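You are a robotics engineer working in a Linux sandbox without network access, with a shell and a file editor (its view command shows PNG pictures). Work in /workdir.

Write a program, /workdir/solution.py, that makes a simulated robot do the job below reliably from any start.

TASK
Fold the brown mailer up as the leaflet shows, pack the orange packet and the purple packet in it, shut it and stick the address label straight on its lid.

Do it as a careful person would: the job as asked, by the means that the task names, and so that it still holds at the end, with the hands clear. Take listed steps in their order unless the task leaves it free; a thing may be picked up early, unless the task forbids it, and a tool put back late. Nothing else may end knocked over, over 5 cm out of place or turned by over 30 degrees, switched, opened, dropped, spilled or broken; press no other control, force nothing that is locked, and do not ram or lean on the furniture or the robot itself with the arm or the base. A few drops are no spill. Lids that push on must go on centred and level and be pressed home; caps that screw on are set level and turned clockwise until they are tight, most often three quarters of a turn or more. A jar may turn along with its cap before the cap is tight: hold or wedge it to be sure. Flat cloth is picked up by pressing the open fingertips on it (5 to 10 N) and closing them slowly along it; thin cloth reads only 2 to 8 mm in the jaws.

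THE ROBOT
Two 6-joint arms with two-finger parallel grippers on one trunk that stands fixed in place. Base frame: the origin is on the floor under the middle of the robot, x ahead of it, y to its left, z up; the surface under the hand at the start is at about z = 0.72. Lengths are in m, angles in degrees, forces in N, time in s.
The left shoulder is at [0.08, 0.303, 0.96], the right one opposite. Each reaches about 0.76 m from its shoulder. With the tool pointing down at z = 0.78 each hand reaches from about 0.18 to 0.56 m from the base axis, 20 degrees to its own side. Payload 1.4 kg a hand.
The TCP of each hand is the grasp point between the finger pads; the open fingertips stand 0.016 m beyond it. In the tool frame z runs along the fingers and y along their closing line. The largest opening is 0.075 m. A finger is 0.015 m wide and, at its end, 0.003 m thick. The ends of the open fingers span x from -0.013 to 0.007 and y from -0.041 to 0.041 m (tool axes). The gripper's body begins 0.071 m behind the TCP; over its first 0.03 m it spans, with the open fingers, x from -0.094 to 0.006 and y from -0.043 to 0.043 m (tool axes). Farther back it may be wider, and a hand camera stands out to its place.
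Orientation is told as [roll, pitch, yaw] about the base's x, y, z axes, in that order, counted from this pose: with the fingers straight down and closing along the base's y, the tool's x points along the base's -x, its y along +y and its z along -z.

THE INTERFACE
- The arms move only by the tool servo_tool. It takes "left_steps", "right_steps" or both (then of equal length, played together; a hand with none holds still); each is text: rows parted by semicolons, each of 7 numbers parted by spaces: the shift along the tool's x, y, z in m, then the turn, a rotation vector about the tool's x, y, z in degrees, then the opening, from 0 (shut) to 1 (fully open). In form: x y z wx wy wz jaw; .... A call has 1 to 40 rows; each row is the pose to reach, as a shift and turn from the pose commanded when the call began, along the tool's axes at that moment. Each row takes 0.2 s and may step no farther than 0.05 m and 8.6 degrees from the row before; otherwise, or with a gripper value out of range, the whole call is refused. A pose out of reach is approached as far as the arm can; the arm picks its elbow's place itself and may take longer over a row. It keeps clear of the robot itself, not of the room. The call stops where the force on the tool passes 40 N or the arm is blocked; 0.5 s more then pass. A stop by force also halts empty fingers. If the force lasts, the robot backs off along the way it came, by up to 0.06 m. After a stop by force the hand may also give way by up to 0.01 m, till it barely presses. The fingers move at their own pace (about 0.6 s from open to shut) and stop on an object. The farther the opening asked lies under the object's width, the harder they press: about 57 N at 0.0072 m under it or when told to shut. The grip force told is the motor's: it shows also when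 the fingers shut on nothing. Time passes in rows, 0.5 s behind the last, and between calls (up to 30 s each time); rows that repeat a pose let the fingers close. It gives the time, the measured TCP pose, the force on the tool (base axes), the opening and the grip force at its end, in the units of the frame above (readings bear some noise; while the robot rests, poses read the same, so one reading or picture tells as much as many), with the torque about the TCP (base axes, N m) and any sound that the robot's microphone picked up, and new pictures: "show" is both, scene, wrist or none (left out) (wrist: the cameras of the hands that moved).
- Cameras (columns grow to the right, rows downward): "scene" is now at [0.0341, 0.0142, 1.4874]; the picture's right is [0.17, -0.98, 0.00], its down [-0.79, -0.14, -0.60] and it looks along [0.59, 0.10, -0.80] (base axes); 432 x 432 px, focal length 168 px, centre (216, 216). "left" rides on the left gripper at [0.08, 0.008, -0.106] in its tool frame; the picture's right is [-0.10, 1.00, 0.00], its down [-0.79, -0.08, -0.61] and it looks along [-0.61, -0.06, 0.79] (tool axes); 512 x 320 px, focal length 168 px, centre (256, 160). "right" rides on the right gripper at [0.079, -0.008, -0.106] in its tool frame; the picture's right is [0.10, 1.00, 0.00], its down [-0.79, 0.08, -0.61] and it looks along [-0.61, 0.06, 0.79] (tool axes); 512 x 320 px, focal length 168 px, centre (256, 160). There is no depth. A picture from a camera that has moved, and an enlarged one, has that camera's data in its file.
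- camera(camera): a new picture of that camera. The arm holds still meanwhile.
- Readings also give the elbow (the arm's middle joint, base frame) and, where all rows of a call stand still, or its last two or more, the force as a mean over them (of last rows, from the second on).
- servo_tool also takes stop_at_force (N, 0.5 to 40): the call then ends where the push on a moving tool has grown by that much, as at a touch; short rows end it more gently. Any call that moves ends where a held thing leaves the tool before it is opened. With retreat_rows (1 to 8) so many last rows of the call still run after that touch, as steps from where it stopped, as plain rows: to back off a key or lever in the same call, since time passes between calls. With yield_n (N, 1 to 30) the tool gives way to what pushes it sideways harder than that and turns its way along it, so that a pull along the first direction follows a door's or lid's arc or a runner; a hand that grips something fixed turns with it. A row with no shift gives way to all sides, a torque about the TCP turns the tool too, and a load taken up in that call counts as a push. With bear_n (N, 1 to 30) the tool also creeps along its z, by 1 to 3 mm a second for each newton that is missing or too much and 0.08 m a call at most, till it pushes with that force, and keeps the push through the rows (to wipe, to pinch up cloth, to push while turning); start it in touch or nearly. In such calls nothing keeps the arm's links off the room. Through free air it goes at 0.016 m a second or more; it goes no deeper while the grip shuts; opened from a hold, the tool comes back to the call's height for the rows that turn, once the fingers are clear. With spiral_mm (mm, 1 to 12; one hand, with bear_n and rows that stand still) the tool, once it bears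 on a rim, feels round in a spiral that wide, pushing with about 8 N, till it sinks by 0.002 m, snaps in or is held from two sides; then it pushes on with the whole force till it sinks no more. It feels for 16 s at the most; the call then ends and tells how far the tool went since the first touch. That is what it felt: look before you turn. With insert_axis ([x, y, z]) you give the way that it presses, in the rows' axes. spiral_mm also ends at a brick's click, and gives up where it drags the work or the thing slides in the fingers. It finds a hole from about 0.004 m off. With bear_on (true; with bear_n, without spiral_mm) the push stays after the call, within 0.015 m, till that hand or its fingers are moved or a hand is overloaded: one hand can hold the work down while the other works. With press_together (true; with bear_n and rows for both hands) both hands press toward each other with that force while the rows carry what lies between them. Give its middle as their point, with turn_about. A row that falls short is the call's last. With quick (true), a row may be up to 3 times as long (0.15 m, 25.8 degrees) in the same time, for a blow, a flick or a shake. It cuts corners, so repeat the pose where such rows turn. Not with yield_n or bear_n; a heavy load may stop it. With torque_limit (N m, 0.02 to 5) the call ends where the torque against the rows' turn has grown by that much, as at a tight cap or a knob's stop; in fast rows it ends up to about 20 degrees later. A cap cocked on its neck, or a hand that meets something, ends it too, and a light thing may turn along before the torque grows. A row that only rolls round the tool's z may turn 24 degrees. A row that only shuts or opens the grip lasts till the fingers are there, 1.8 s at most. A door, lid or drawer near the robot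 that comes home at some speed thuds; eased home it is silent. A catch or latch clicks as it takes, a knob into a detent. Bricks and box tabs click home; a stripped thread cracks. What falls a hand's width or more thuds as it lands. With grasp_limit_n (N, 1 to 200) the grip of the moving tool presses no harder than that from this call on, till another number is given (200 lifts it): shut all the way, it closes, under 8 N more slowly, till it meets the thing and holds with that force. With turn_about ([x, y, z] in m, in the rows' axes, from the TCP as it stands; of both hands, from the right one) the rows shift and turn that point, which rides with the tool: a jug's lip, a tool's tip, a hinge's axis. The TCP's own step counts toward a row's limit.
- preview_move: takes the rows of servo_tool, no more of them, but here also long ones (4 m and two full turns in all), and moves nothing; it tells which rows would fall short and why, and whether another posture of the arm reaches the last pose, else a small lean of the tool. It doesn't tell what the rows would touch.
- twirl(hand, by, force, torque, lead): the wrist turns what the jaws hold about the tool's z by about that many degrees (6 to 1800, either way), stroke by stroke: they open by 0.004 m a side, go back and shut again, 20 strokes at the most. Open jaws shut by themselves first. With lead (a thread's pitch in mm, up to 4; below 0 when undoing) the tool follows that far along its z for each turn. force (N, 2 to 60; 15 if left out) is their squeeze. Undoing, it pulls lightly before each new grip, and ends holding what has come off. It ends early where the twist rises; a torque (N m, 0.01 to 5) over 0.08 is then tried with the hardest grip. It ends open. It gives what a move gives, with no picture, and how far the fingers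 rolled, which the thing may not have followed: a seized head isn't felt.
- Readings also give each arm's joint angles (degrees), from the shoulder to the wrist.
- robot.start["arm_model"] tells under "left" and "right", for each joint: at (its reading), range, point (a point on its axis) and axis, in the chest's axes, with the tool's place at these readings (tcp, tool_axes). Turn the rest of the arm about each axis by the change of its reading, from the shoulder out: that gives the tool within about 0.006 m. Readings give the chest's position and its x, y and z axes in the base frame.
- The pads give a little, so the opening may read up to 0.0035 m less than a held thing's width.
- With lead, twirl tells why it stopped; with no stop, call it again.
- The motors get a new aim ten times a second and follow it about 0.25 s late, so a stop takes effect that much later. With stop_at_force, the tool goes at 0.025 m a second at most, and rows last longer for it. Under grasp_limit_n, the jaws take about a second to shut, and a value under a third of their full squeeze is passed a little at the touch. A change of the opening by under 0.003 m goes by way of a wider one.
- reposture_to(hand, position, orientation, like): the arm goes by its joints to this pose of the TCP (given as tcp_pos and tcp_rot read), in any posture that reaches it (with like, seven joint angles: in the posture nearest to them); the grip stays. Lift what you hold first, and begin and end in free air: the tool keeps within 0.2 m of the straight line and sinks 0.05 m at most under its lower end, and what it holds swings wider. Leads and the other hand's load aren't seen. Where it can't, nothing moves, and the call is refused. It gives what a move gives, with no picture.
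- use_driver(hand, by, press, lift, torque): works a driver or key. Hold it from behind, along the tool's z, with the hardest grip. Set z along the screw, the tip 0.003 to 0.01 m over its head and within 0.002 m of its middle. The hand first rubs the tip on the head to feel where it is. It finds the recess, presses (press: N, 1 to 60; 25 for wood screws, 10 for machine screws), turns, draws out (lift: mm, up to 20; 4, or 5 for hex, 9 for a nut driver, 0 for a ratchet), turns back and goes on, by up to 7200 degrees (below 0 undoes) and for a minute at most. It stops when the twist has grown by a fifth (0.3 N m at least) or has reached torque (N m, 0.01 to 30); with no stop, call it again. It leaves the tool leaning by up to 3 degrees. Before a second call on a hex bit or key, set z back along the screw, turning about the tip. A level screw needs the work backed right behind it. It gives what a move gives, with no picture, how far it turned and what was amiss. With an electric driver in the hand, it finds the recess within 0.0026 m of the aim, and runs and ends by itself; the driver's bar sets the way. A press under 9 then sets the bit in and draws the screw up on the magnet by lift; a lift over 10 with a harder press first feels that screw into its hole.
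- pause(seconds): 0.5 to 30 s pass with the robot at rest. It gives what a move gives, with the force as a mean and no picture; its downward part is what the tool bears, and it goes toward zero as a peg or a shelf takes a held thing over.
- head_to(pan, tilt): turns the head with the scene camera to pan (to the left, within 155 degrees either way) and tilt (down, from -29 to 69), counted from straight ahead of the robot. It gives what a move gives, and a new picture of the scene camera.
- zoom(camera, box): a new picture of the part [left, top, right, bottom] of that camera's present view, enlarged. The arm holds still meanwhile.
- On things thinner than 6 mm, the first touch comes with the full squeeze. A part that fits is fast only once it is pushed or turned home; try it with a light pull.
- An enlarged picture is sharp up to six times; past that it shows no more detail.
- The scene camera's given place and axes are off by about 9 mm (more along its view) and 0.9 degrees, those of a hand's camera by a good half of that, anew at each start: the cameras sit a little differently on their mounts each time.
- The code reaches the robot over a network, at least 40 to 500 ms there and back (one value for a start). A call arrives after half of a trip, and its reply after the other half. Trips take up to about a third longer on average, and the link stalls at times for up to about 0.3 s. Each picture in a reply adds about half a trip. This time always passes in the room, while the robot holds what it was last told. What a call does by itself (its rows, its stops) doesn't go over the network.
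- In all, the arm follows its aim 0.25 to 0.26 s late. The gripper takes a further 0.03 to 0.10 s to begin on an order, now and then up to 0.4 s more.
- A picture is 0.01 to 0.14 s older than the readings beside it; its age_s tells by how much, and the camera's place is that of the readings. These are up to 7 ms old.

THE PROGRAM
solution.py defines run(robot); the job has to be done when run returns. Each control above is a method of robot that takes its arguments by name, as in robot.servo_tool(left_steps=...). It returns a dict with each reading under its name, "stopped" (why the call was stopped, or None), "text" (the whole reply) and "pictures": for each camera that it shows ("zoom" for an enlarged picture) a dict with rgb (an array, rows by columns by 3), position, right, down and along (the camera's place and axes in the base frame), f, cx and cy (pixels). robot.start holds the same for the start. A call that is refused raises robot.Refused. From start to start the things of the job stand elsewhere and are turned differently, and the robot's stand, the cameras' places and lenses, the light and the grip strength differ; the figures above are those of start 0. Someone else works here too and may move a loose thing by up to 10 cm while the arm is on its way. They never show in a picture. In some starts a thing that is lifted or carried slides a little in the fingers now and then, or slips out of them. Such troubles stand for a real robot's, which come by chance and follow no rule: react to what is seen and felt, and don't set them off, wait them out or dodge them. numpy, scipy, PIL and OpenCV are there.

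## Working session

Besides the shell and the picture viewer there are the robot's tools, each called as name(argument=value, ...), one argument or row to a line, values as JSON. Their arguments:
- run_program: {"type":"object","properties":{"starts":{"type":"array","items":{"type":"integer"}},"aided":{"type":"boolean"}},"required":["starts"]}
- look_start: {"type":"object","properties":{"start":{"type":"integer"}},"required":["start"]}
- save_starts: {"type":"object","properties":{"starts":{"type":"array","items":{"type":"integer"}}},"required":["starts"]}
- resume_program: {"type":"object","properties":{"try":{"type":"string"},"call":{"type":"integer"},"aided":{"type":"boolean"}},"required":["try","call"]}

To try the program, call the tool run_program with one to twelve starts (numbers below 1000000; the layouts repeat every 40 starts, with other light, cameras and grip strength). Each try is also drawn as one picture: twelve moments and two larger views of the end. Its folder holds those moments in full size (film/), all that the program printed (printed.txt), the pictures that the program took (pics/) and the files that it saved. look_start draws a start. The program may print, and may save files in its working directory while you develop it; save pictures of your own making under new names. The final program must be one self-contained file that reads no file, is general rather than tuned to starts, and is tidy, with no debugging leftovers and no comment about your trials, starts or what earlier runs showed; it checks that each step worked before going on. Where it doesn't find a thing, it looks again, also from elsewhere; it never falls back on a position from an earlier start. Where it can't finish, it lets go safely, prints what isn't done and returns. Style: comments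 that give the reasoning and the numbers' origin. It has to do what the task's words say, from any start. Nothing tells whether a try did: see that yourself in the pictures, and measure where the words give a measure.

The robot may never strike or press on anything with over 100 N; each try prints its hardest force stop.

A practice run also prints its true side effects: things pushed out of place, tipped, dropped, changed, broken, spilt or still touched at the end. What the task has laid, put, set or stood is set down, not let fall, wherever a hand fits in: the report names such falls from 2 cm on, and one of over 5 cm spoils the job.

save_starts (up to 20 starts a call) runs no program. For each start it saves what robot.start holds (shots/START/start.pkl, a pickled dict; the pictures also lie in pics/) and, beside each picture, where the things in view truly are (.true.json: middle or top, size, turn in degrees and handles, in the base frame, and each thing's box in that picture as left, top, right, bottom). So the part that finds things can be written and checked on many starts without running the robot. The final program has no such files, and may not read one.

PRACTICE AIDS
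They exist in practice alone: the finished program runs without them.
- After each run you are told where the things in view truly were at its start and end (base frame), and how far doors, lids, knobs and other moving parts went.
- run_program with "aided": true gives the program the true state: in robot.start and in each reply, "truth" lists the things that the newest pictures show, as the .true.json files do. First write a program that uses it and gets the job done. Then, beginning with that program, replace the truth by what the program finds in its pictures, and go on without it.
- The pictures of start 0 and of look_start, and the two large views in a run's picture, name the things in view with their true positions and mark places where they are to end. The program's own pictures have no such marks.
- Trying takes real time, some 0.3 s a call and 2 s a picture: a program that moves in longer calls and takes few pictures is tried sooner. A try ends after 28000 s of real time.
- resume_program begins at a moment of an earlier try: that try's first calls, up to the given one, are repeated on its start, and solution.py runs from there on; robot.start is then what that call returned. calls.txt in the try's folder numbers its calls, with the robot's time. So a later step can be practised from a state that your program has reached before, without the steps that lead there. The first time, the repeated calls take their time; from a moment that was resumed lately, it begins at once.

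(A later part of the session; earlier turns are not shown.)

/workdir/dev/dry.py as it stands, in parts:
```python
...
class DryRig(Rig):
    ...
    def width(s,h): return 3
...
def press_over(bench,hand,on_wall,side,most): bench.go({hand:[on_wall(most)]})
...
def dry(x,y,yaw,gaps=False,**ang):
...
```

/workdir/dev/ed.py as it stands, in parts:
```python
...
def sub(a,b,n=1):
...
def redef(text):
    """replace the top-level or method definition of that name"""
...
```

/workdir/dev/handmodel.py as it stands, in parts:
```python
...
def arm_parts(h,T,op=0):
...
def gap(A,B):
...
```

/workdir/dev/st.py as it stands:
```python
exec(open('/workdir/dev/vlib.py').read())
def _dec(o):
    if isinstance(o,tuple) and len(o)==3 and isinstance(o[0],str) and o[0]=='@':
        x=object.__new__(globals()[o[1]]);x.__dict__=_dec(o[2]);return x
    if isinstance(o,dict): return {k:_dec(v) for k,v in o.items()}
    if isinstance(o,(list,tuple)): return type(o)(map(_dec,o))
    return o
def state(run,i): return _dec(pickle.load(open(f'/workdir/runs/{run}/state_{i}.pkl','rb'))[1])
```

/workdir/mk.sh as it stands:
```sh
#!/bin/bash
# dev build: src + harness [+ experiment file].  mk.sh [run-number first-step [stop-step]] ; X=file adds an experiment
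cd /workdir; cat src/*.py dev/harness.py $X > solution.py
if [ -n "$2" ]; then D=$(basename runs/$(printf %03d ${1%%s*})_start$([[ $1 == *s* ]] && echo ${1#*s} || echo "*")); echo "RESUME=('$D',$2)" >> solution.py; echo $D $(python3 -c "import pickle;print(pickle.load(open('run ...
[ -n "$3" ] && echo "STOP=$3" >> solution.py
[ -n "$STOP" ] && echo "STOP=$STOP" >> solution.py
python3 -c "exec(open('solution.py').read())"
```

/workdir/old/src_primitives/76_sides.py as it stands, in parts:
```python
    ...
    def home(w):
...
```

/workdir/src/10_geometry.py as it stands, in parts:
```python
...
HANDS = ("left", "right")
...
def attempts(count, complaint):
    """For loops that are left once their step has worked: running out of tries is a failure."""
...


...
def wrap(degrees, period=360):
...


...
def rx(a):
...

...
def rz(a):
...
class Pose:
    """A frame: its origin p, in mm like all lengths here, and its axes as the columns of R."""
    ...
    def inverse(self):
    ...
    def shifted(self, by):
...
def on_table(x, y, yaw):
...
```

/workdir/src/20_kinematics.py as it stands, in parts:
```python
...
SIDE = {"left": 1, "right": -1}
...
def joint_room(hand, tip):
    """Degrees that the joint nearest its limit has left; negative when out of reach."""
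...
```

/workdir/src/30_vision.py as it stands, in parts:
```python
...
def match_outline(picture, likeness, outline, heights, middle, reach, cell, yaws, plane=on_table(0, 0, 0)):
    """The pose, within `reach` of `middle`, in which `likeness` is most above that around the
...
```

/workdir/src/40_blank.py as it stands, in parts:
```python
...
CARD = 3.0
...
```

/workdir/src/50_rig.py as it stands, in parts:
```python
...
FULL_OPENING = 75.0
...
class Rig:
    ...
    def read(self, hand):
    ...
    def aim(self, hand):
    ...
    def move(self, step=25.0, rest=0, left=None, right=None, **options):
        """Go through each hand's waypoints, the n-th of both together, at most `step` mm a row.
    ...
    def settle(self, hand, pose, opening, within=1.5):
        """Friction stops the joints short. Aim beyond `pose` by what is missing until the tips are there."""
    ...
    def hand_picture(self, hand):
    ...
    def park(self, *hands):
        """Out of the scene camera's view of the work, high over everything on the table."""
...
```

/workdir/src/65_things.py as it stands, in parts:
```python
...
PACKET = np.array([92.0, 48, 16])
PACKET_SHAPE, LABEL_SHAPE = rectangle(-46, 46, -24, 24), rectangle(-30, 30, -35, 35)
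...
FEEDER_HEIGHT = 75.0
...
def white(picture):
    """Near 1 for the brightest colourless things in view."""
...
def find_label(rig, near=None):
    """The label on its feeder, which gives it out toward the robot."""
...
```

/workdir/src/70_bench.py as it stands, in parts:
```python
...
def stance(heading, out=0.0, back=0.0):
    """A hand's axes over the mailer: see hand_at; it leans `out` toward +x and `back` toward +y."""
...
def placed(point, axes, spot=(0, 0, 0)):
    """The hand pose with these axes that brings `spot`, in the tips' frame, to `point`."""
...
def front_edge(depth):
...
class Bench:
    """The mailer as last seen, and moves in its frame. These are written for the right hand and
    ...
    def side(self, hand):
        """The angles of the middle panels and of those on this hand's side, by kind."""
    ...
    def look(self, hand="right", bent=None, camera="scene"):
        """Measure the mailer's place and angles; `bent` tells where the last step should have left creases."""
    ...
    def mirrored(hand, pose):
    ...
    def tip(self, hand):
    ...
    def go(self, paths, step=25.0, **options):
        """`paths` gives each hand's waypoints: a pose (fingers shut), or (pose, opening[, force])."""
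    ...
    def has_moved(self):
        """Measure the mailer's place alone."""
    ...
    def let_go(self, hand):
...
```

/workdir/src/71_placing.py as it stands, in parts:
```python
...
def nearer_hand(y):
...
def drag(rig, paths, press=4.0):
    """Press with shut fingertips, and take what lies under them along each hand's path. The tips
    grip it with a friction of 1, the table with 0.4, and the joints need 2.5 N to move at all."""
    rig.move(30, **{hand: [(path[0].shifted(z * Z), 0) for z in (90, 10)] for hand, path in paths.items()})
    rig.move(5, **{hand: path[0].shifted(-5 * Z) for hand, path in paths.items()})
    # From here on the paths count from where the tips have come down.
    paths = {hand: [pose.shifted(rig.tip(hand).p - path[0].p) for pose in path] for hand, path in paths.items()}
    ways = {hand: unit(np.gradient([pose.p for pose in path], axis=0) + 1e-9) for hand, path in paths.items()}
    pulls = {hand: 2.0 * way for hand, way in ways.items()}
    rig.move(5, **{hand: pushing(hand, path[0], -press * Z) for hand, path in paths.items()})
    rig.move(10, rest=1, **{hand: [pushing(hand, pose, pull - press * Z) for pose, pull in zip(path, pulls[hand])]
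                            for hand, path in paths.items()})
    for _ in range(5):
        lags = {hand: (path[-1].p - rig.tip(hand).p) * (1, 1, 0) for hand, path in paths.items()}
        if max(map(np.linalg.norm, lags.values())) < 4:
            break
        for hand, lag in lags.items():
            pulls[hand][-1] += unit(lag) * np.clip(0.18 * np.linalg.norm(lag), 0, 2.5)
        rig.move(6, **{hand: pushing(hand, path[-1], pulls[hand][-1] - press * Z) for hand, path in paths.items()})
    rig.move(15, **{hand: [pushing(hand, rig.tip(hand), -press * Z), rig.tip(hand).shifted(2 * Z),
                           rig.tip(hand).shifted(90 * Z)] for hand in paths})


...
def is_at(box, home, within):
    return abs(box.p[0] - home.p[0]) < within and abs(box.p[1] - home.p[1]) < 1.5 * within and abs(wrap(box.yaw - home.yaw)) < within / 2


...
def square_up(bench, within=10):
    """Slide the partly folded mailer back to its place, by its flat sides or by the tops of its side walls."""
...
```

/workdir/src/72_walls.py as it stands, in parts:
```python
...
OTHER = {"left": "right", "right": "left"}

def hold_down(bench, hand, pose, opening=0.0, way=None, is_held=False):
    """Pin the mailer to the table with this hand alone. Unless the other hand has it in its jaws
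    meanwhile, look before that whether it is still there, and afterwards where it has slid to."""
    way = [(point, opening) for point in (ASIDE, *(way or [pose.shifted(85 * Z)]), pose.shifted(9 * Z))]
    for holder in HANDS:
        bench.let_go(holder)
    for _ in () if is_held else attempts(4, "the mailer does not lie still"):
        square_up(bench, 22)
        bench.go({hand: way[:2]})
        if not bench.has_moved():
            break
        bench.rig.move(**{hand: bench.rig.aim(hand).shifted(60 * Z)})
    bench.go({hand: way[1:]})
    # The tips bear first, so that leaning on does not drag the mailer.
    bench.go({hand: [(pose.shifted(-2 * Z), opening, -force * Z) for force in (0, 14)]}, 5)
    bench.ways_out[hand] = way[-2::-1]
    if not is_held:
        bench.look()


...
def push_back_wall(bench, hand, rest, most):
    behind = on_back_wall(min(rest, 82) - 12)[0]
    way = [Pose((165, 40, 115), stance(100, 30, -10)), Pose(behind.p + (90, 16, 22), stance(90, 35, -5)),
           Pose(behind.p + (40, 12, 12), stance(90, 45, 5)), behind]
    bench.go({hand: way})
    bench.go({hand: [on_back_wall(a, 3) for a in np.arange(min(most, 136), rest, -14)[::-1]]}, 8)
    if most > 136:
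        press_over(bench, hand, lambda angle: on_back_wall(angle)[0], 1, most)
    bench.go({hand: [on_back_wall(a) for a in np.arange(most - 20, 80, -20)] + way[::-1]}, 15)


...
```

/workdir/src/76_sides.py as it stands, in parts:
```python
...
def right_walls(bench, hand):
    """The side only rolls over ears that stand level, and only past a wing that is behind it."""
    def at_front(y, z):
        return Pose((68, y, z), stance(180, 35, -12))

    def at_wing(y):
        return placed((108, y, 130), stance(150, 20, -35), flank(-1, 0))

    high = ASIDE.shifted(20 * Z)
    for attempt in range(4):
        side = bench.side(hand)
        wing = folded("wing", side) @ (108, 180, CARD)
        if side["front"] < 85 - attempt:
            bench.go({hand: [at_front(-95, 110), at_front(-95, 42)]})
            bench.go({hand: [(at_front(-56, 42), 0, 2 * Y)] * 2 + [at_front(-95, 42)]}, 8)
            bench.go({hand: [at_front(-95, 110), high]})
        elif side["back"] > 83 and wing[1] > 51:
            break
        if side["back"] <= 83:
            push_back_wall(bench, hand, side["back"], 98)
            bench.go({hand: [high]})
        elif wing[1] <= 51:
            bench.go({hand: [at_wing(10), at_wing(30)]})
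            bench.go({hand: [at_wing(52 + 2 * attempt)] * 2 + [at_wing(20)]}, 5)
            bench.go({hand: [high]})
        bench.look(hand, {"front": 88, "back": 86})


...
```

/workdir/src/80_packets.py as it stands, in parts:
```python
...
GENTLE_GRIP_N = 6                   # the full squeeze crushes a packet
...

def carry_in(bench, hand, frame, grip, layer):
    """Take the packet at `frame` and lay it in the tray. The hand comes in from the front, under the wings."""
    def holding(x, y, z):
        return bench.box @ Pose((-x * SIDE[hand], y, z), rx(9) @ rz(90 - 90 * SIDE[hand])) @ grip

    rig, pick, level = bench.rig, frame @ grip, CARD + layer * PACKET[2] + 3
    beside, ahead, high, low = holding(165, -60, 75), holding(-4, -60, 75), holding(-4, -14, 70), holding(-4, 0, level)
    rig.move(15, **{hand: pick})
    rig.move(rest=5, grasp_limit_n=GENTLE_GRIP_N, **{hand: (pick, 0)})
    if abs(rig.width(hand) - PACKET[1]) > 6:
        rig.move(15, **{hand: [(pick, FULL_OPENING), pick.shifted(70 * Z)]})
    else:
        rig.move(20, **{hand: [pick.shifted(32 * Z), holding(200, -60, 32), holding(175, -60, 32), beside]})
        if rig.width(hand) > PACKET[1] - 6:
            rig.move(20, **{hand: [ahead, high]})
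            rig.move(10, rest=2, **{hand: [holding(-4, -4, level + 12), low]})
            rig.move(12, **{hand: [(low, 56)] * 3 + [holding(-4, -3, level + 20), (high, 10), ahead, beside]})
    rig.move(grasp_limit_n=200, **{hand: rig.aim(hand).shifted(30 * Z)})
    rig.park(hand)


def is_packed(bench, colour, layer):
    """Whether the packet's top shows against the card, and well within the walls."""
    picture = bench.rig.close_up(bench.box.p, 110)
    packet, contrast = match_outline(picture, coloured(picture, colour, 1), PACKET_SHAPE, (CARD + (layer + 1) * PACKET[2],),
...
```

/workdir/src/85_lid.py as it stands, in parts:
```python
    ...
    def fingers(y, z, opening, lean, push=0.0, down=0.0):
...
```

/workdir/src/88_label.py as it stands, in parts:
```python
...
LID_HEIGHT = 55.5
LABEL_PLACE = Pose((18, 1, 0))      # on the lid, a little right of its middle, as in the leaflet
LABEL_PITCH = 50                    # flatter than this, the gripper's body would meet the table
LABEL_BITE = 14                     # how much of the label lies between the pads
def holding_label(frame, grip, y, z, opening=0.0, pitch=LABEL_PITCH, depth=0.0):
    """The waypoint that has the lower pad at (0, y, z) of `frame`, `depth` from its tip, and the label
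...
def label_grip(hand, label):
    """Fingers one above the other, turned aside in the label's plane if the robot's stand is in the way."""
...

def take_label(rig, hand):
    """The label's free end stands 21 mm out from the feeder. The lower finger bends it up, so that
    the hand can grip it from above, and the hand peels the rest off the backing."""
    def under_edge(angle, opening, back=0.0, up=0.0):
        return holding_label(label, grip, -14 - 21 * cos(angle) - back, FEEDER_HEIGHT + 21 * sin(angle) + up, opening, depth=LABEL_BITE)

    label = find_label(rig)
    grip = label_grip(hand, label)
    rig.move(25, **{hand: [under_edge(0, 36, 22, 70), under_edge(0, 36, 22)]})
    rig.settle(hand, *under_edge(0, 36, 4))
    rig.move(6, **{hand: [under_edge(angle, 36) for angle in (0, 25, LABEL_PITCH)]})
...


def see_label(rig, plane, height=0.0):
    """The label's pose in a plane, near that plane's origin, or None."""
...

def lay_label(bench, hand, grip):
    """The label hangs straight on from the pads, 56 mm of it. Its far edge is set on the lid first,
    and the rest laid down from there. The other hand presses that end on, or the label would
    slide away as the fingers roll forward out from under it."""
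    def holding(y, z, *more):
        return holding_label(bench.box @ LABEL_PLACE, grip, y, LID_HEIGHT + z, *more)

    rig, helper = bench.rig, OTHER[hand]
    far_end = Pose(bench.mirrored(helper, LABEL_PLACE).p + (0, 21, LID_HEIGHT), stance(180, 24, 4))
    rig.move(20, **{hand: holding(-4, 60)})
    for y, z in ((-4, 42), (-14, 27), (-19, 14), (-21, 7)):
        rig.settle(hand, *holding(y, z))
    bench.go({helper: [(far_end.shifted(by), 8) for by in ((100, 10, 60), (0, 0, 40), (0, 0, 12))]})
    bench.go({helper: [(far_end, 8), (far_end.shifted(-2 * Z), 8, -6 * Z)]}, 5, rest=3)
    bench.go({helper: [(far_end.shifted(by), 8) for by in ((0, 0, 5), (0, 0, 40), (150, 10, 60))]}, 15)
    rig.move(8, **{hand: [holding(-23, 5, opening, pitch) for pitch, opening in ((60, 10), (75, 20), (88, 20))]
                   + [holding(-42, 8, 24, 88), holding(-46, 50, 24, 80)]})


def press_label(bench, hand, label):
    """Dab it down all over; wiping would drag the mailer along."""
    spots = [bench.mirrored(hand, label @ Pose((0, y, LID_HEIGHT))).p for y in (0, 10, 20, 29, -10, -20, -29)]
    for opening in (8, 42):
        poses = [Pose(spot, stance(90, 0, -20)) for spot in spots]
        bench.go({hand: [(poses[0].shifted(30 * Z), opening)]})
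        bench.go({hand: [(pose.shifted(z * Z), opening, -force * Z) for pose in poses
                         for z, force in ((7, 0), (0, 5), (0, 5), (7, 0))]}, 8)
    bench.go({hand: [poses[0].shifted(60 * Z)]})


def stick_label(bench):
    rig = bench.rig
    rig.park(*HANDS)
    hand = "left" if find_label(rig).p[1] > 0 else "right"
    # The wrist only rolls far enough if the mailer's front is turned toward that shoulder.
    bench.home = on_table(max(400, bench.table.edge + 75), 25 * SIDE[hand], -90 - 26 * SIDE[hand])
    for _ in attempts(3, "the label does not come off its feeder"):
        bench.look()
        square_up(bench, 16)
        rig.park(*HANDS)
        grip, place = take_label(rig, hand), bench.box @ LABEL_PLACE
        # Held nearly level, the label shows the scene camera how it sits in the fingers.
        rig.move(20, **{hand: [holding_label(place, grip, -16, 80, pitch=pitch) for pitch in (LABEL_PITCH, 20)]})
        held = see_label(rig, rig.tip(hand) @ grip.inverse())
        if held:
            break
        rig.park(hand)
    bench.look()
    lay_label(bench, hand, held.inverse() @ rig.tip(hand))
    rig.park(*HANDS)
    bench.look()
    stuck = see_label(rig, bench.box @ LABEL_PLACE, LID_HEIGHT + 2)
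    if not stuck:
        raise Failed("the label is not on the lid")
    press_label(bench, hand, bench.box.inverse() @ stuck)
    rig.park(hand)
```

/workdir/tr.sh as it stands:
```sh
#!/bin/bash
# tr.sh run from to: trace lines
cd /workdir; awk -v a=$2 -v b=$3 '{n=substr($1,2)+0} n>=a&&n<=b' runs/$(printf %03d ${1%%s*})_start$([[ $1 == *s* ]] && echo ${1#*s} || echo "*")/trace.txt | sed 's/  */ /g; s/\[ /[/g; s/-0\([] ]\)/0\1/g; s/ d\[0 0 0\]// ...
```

```bash
cd /workdir && ./tr.sh 102s19 144 162 | cut -c1-150; ./tr.sh 102s9 286 298 | cut -c1-170
```

```text
#144 drag:3 |l [113 -4 13] e[-1 1 0] F[0 0 3] w0.2 |r [113 -5 15] e[-1 0 2] F[1 -2 3]
#145 drag:4 |l [113 -6 2] e[-1 -1 4] F[2 -5 19] w0.2 |r [113 -6 4] e[-1 -1 6] F[3 -6 12]
#146 drag:9 |l [113 -6 2] e[-3 6 4] F[2 -3 16] w0.2 |r [113 -6 4] e[-4 6 6] F[2 -5 9]
#147 drag:10 d[0 10 4] |l [116 -11 2] e[-7 20 6] F[0 -2 11] w0.2 |r [107 -40 5] e[-6 27 9] F[-1 7 4]
#148 drag:18 d[0 12 5] |l [115 -12 2] e[-8 21 7] F[0 -1 10] w0.2 |r [106 -46 4] e[-8 30 11] F[1 2 6]
#149 drag:18 d[0 12 5] |l [115 -12 2] e[-9 23 7] F[-1 3 13] w0.2 |r [106 -47 4] e[-10 33 11] F[0 7 8]
#150 drag:19 d[0 13 5] |l [115 -12 91] e[0 0 -1] F[1 1 -3] w0.2 |r [108 -47 91] e[2 0 -3] F[1 -1 -3]
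#151 square_up:13 d[-2 -14 -5] |l [171 -35 118] e[1 0 -2] F[-1 -1 -1] w0.2 |r [171 -35 118] e[1 0 -2] F[-4 4 0]
#153 drag:3 |l [113 -5 14] e[-1 0 1] F[0 1 3] w0.2 |r [113 -4 14] e[-1 1 1] F[1 -2 1]
#154 drag:4 |l [113 -6 2] e[-1 -1 4] F[2 -7 17] w0.2 |r [114 -4 3] e[0 1 5] F[5 -7 16]
#155 drag:9 |l [113 -6 2] e[-2 6 3] F[2 -1 12] w0.2 |r [114 -5 4] e[-6 6 6] F[-1 2 11]
#156 drag:10 d[0 2 1] |l [115 -9 2] e[-4 18 6] F[-1 0 10] w0.2 |r [111 -15 5] e[-7 27 9] F[0 5 4]
#157 drag:18 d[0 4 2] |l [115 -10 2] e[-4 19 6] F[-1 3 9] w0.2 |r [111 -19 4] e[-10 33 11] F[-1 7 4]
#158 drag:18 d[0 5 2] |l [114 -10 2] e[-5 20 6] F[-1 3 7] w0.2 |r [111 -22 4] e[-12 36 13] F[0 5 8]
#159 drag:18 d[0 6 3] |l [114 -11 2] e[-5 20 6] F[0 1 8] w0.2 |r [111 -24 3] e[-14 38 13] F[3 3 11]
#160 drag:19 d[0 7 3] |l [115 -10 90] e[1 1 -2] F[-1 0 -3] w0.2 |r [113 -24 91] e[2 0 -2] F[0 0 -3]
#161 square_up:13 d[-1 -7 -2] |l [172 -35 118] e[2 0 -2] F[0 -1 -2] w0.2 |r [172 -35 118] e[2 0 -2] F[-3 2 0]
#287 right_walls:13 d[0 -1 -1] Lt=39 |l [67 -95 45] e[-1 0 3] F[-1 -1 4]
#288 right_walls:14 d[0 -1 -1] F=92 |l [68 -95 41] e[0 0 -1] F[0 2 0]
#289 right_walls:15 d[0 -1 -1] |l [170 -33 140] e[0 2 0] F[-1 -5 -1]
#290 push_back_wall:4 d[-3 -4 2] B=73 Lid=-4 Lw=9 |l [62 92 58] e[8 10 20] F[21 0 18]
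#291 push_back_wall:5 d[-6 -10 7] B=83 Lo=47 Lw=36 |l [61 72 53] e[6 29 8] F[15 11 15]
#292 push_back_wall:8 d[-6 -10 7] B=86 Lid=0 Lw=15 |l [164 39 115] e[-1 -1 0] F[1 7 -2]
#293 right_walls:20 d[-6 -10 7] |l [169 -34 139] e[-1 1 -1] F[2 5 -1]
#295 right_walls:22 d[-1 -1 0] |l [105 26 129] e[-2 -1 0] F[0 -5 0]
#296 right_walls:23 d[-1 -1 0] |l [106 17 127] e[0 -1 -2] F[0 5 0]
#297 right_walls:24 d[-1 -1 0] |l [171 -35 140] e[1 0 0] F[-2 -6 0]
```

```bash
cd /workdir && python3 - <<'E'
exec(open('dev/ed.py').read())
sub('''            push_back_wall(bench, hand, side["back"], 98)
            bench.go({hand: [high]})
''','''            far = wing[1] + 22
            bench.go({hand: [behind_wing(150, 40, 175), behind_wing(86, far, 175), behind_wing(86, far, 118)]})
            bench.go({hand: [(behind_wing(86, 49 - 2 * attempt, 122), 0, -1.5 * Y)] * 4 + [behind_wing(86, 78, 122)]}, 8)
            bench.go({hand: [behind_wing(100, 78, 180), behind_wing(150, 40, 180), high]})
''')
sub('''    def at_wing(y):''','''    def behind_wing(x, y, z):
        return placed((x, y, z), stance(85, 12, -8), front_edge(0))

    def at_wing(y):''')
sub('''np.arange(min(most, 136), rest, -14)[::-1]]}, 8)
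    if most > 136:
        press_over(''','''np.arange(136, rest, -14)[::-1]]}, 8)
    press_over(''')
sub('''    pulls = {hand: 2.0 * way''','''    for hand, path in paths.items():
        # The tips creep on by about 5 mm before what is under them has arrived.
        path[-1] = path[-1].shifted(ways[hand][-1] * min(5, np.linalg.norm(path[-1].p - path[0].p) / 2))
    pulls = {hand: 2.0 * way''')
sub("        square_up(bench, 22)\n        bench.go({hand: way[:2]})","        square_up(bench, 15)\n        bench.go({hand: way[:2]})")
sub("abs(wrap(box.yaw - home.yaw)) < within / 2","abs(wrap(box.yaw - home.yaw)) < 1 + within / 3")
E
cat > /tmp/a.py <<'E'
exec(open('/workdir/dev/dry.py').read())
box=on_table(400,-25,-66);fr=box@LABEL_PLACE
def grip(swing): return Pose((0, LABEL_BITE - 35, 0), rz(swing) @ rx(-90) @ rz(180))
W=[(-21,7,0,50),(-23,5,10,60),(-23,5,20,75),(-23,5,20,85),(-50,8,24,85),(-54,50,24,80)]
R={sw:[arm_parts('right',holding_label(fr,grip(sw),y,LID_HEIGHT+z,o,p)[0],o) for y,z,o,p in W] for sw in (-30,0,30)}
print([[round(joint_room('right',holding_label(fr,grip(sw),y,LID_HEIGHT+z,o,p)[0])) for y,z,o,p in W] for sw in (-30,0,30)])
res=[]
for x,y,hd,out,back in product((45,72),(25,42),(150,180,210),(30,45,55),(0,12)):
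    T=box@Bench.mirrored('left',Pose((x,y,56),stance(hd,out,back)));A=arm_parts('left',T,8)
    res.append((min(gap(A,r)[0] for rs in R.values() for r in rs),joint_room('left',T),min(v[:,2].min() for k,v in A.items() if k!='finger')-720,x,y,hd,out,back))
for r in sorted(res,key=lambda r:-min(r[0],r[1]))[:12]: print(np.round(r))
E
python3 /tmp/a.py
```

```text
[[-1, -1, 2, 4, 3, 1], [20, 20, 20, 21, 20, 20], [34, 34, 34, 34, 34, 34]]
[ 24.  59. 106.  72.  42. 150.  30.  12.]
[ 22.  50.  77.  45.  42. 150.  45.  12.]
[ 20.  48.  77.  72.  42. 150.  45.  12.]
[ 20.  43.  50.  45.  42. 150.  55.  12.]
[ 19.  41.  50.  72.  42. 150.  55.  12.]
[ 17.  42.  36.  72.  42. 180.  55.  12.]
[ 16.  60. 106.  45.  42. 150.  30.  12.]
[ 12.  44.  36.  45.  42. 180.  55.  12.]
[ 10.  49.  64.  72.  42. 180.  45.  12.]
[  9.  60. 106.  72.  25. 150.  30.  12.]
[  9.  51.  77.  45.  25. 150.  45.  12.]
[  9.  56.  72.  45.  42. 150.  45.   0.]
```

```bash
cd /workdir && sed -i 's/product((45,72),(25,42),(150,180,210),(30,45,55),(0,12))/product((-18,0),(27,44),(110,130,150),(25,38,50),(8,16,24))/' /tmp/a.py && python3 /tmp/a.py; sed -i 's/product((-18,0),(27,44)/product((-18,),(26,)/; s/\[:12\]/[:5]/' /tmp/a.py && python3 /tmp/a.py
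```

```text
[[-1, -1, 2, 4, 3, 1], [20, 20, 20, 21, 20, 20], [34, 34, 34, 34, 34, 34]]
[ 30.  38.  64.   0.  44. 150.  50.  24.]
[ 20.  45.  86.   0.  44. 150.  38.  24.]
[ 19.  45.  64.   0.  44. 150.  50.  16.]
[ 19.  32. 100.   0.  44. 150.  25.  24.]
[ 19.  38.  64. -18.  44. 150.  50.  24.]
[ 18.  27. 100. -18.  44. 150.  25.  24.]
[ 17.  32.  96.   0.  44. 130.  25.  24.]
[ 17.  46.  86. -18.  44. 150.  38.  24.]
[ 16.  38.  64.   0.  27. 150.  50.  24.]
[ 16.  27.  96. -18.  44. 130.  25.  24.]
[ 11.  52.  93.   0.  44. 150.  38.  16.]
[ 10.  52.  62.   0.  44. 150.  50.   8.]
[[-1, -1, 2, 4, 3, 1], [20, 20, 20, 21, 20, 20], [34, 34, 34, 34, 34, 34]]
[  7.  34.  96. -18.  26. 130.  25.  24.]
[  5.  39.  64. -18.  26. 150.  50.  24.]
[  5.  34. 100. -18.  26. 150.  25.  24.]
[  4.  46.  86. -18.  26. 150.  38.  24.]
[  3.  38.  68. -18.  26. 130.  50.  24.]
```

```bash
cd /workdir && python3 - <<'E'
exec(open('dev/ed.py').read())
redef('''
def lay_label(bench, hand, grip):
    """The label hangs straight on from the pads, 56 mm of it. Its far edge is set on the lid first,
    and the rest laid down from there. The other hand presses that end on and then holds the
    mailer, which weighs less than it takes to peel the lower finger off the glue."""
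    def holding(y, z, *more):
        return holding_label(bench.box @ LABEL_PLACE, grip, y, LID_HEIGHT + z, *more)

    rig, helper = bench.rig, OTHER[hand]
    middle = bench.mirrored(helper, LABEL_PLACE).p + LID_HEIGHT * Z
    far_end, behind = Pose(middle + 21 * Y, stance(180, 24, 4)), Pose(middle + (10, 43, 0), stance(150, 48, 23))
    rig.move(20, **{hand: holding(-4, 60)})
    for y, z in ((-4, 42), (-14, 27), (-19, 14), (-21, 7)):
        rig.settle(hand, *holding(y, z))
    bench.go({helper: [(far_end.shifted(by), 8) for by in ((100, 10, 60), (0, 0, 40), (0, 0, 12))]})
    bench.go({helper: [(far_end, 8)] + [(far_end.shifted(-2 * Z), 8, -6 * Z)] * 4 + [(far_end.shifted(10 * Z), 8)]}, 5)
    hold_down(bench, helper, behind, way=[behind.shifted(25 * Z)], is_held=True, force=7)
    rig.move(6, **{hand: [holding(-23, 5, opening, pitch) for pitch, opening in ((60, 10), (75, 20), (85, 20))]
                   + [holding(-52, 8, 24, 85), holding(-62, 20, 24, 80)]})
    rig.move(20, **{hand: holding(-75, 70, 24, 65)})
    rig.park(hand)
    bench.let_go(helper)
''')
sub("way=None, is_held=False):","way=None, is_held=False, force=14):")
sub("opening, -force * Z) for force in (0, 14)]}, 5)","opening, -push * Z) for push in (0, force)]}, 5)")
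sub('''    label = find_label(rig)
    grip = label_grip(hand, label)
    rig.move(25, **{hand: [under_edge(0, 36, 22, 70), under_edge(0, 36, 22)]})
''','''    for _ in attempts(4, "the label does not stay where it was seen"):
        label = find_label(rig, label)
        grip = label_grip(hand, label)
        rig.move(25, **{hand: under_edge(0, 36, 22, 60)})
        picture = rig.hand_picture(hand)
        _, contrast = match_outline(picture, white(picture), LABEL_SHAPE, (FEEDER_HEIGHT,), label.p, (8, 8), 0.7,
                                    label.yaw + np.arange(-5, 6))
        if contrast > 0.5:
            break
        rig.park(hand)
    rig.move(20, **{hand: under_edge(0, 36, 22)})
''')
sub("def take_label(rig, hand):","def take_label(rig, hand, label):")
redef('''
def stick_label(bench):
    rig, held = bench.rig, None
    rig.park(*HANDS)
    label = find_label(rig)
    hand = nearer_hand(label.p[1])
    # The wrist only rolls far enough if the mailer's front is turned toward that shoulder.
    bench.home = on_table(max(400, bench.table.edge + 75), 25 * SIDE[hand], -90 - 26 * SIDE[hand])
    for _ in attempts(4, "the label does not go on"):
        bench.look()
        square_up(bench, 16)
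        rig.park(*HANDS)
        # A label that was held and is not on the lid may still be on the finger.
        if not held:
            grip = take_label(rig, hand, label)
        # Held nearly level, the label shows the scene camera how it sits in the fingers.
        rig.move(20, **{hand: [holding_label(bench.box @ LABEL_PLACE, grip, -16, z, pitch=pitch)
                               for z, pitch in ((150, LABEL_PITCH), (90, 20))]})
        held = see_label(rig, rig.tip(hand) @ grip.inverse())
        if held:
            bench.look()
            lay_label(bench, hand, held.inverse() @ rig.tip(hand))
        rig.park(*HANDS)
        bench.look()
        stuck = see_label(rig, bench.box @ LABEL_PLACE, LID_HEIGHT + 2)
        if stuck:
            break
    press_label(bench, hand, bench.box.inverse() @ stuck)
    rig.park(hand)
''')
sub('''        bench.go({hand: [(poses[0].shifted(30 * Z), opening)]})
''','''        bench.go({hand: [(poses[0].shifted(30 * Z), opening)]})
        bench.has_moved()
''')
redef('''
def carry_in(bench, hand, frame, grip, layer):
    """Take the packet at `frame` and lay it in the tray. The hand comes in from the front, under the wings."""
    def holding(x, y, z):
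        return bench.box @ Pose((-x * SIDE[hand], y, z), rx(9) @ rz(90 - 90 * SIDE[hand])) @ grip

    rig, pick, level = bench.rig, frame @ grip, CARD + layer * PACKET[2] + 3
    rig.move(15, **{hand: pick})
    rig.move(rest=5, grasp_limit_n=GENTLE_GRIP_N, **{hand: (pick, 0)})
    if abs(rig.width(hand) - PACKET[1]) > 6:
        rig.move(15, **{hand: [(pick, FULL_OPENING), pick.shifted(70 * Z)]})
    else:
        # It is carried low, so that it would not fall far.
        rig.move(20, **{hand: [pick.shifted(32 * Z), holding(200, -60, 32)]})
        bench.has_moved()
        beside, ahead, high, low = holding(165, -60, 75), holding(-4, -60, 75), holding(-4, -14, 70), holding(-4, 0, level)
        rig.move(20, **{hand: [holding(175, -60, 32), beside]})
        if rig.width(hand) > PACKET[1] - 6:
            rig.move(20, **{hand: [ahead, high]})
            rig.move(10, rest=2, **{hand: [holding(-4, -4, level + 12), low]})
            rig.move(12, **{hand: [(low, 56)] * 3 + [holding(-4, -3, level + 20), (high, 10), ahead, beside]})
    rig.move(grasp_limit_n=200, **{hand: rig.aim(hand).shifted(30 * Z)})
    rig.park(hand)
''')
E
./mk.sh
```

```text
(no output)
```

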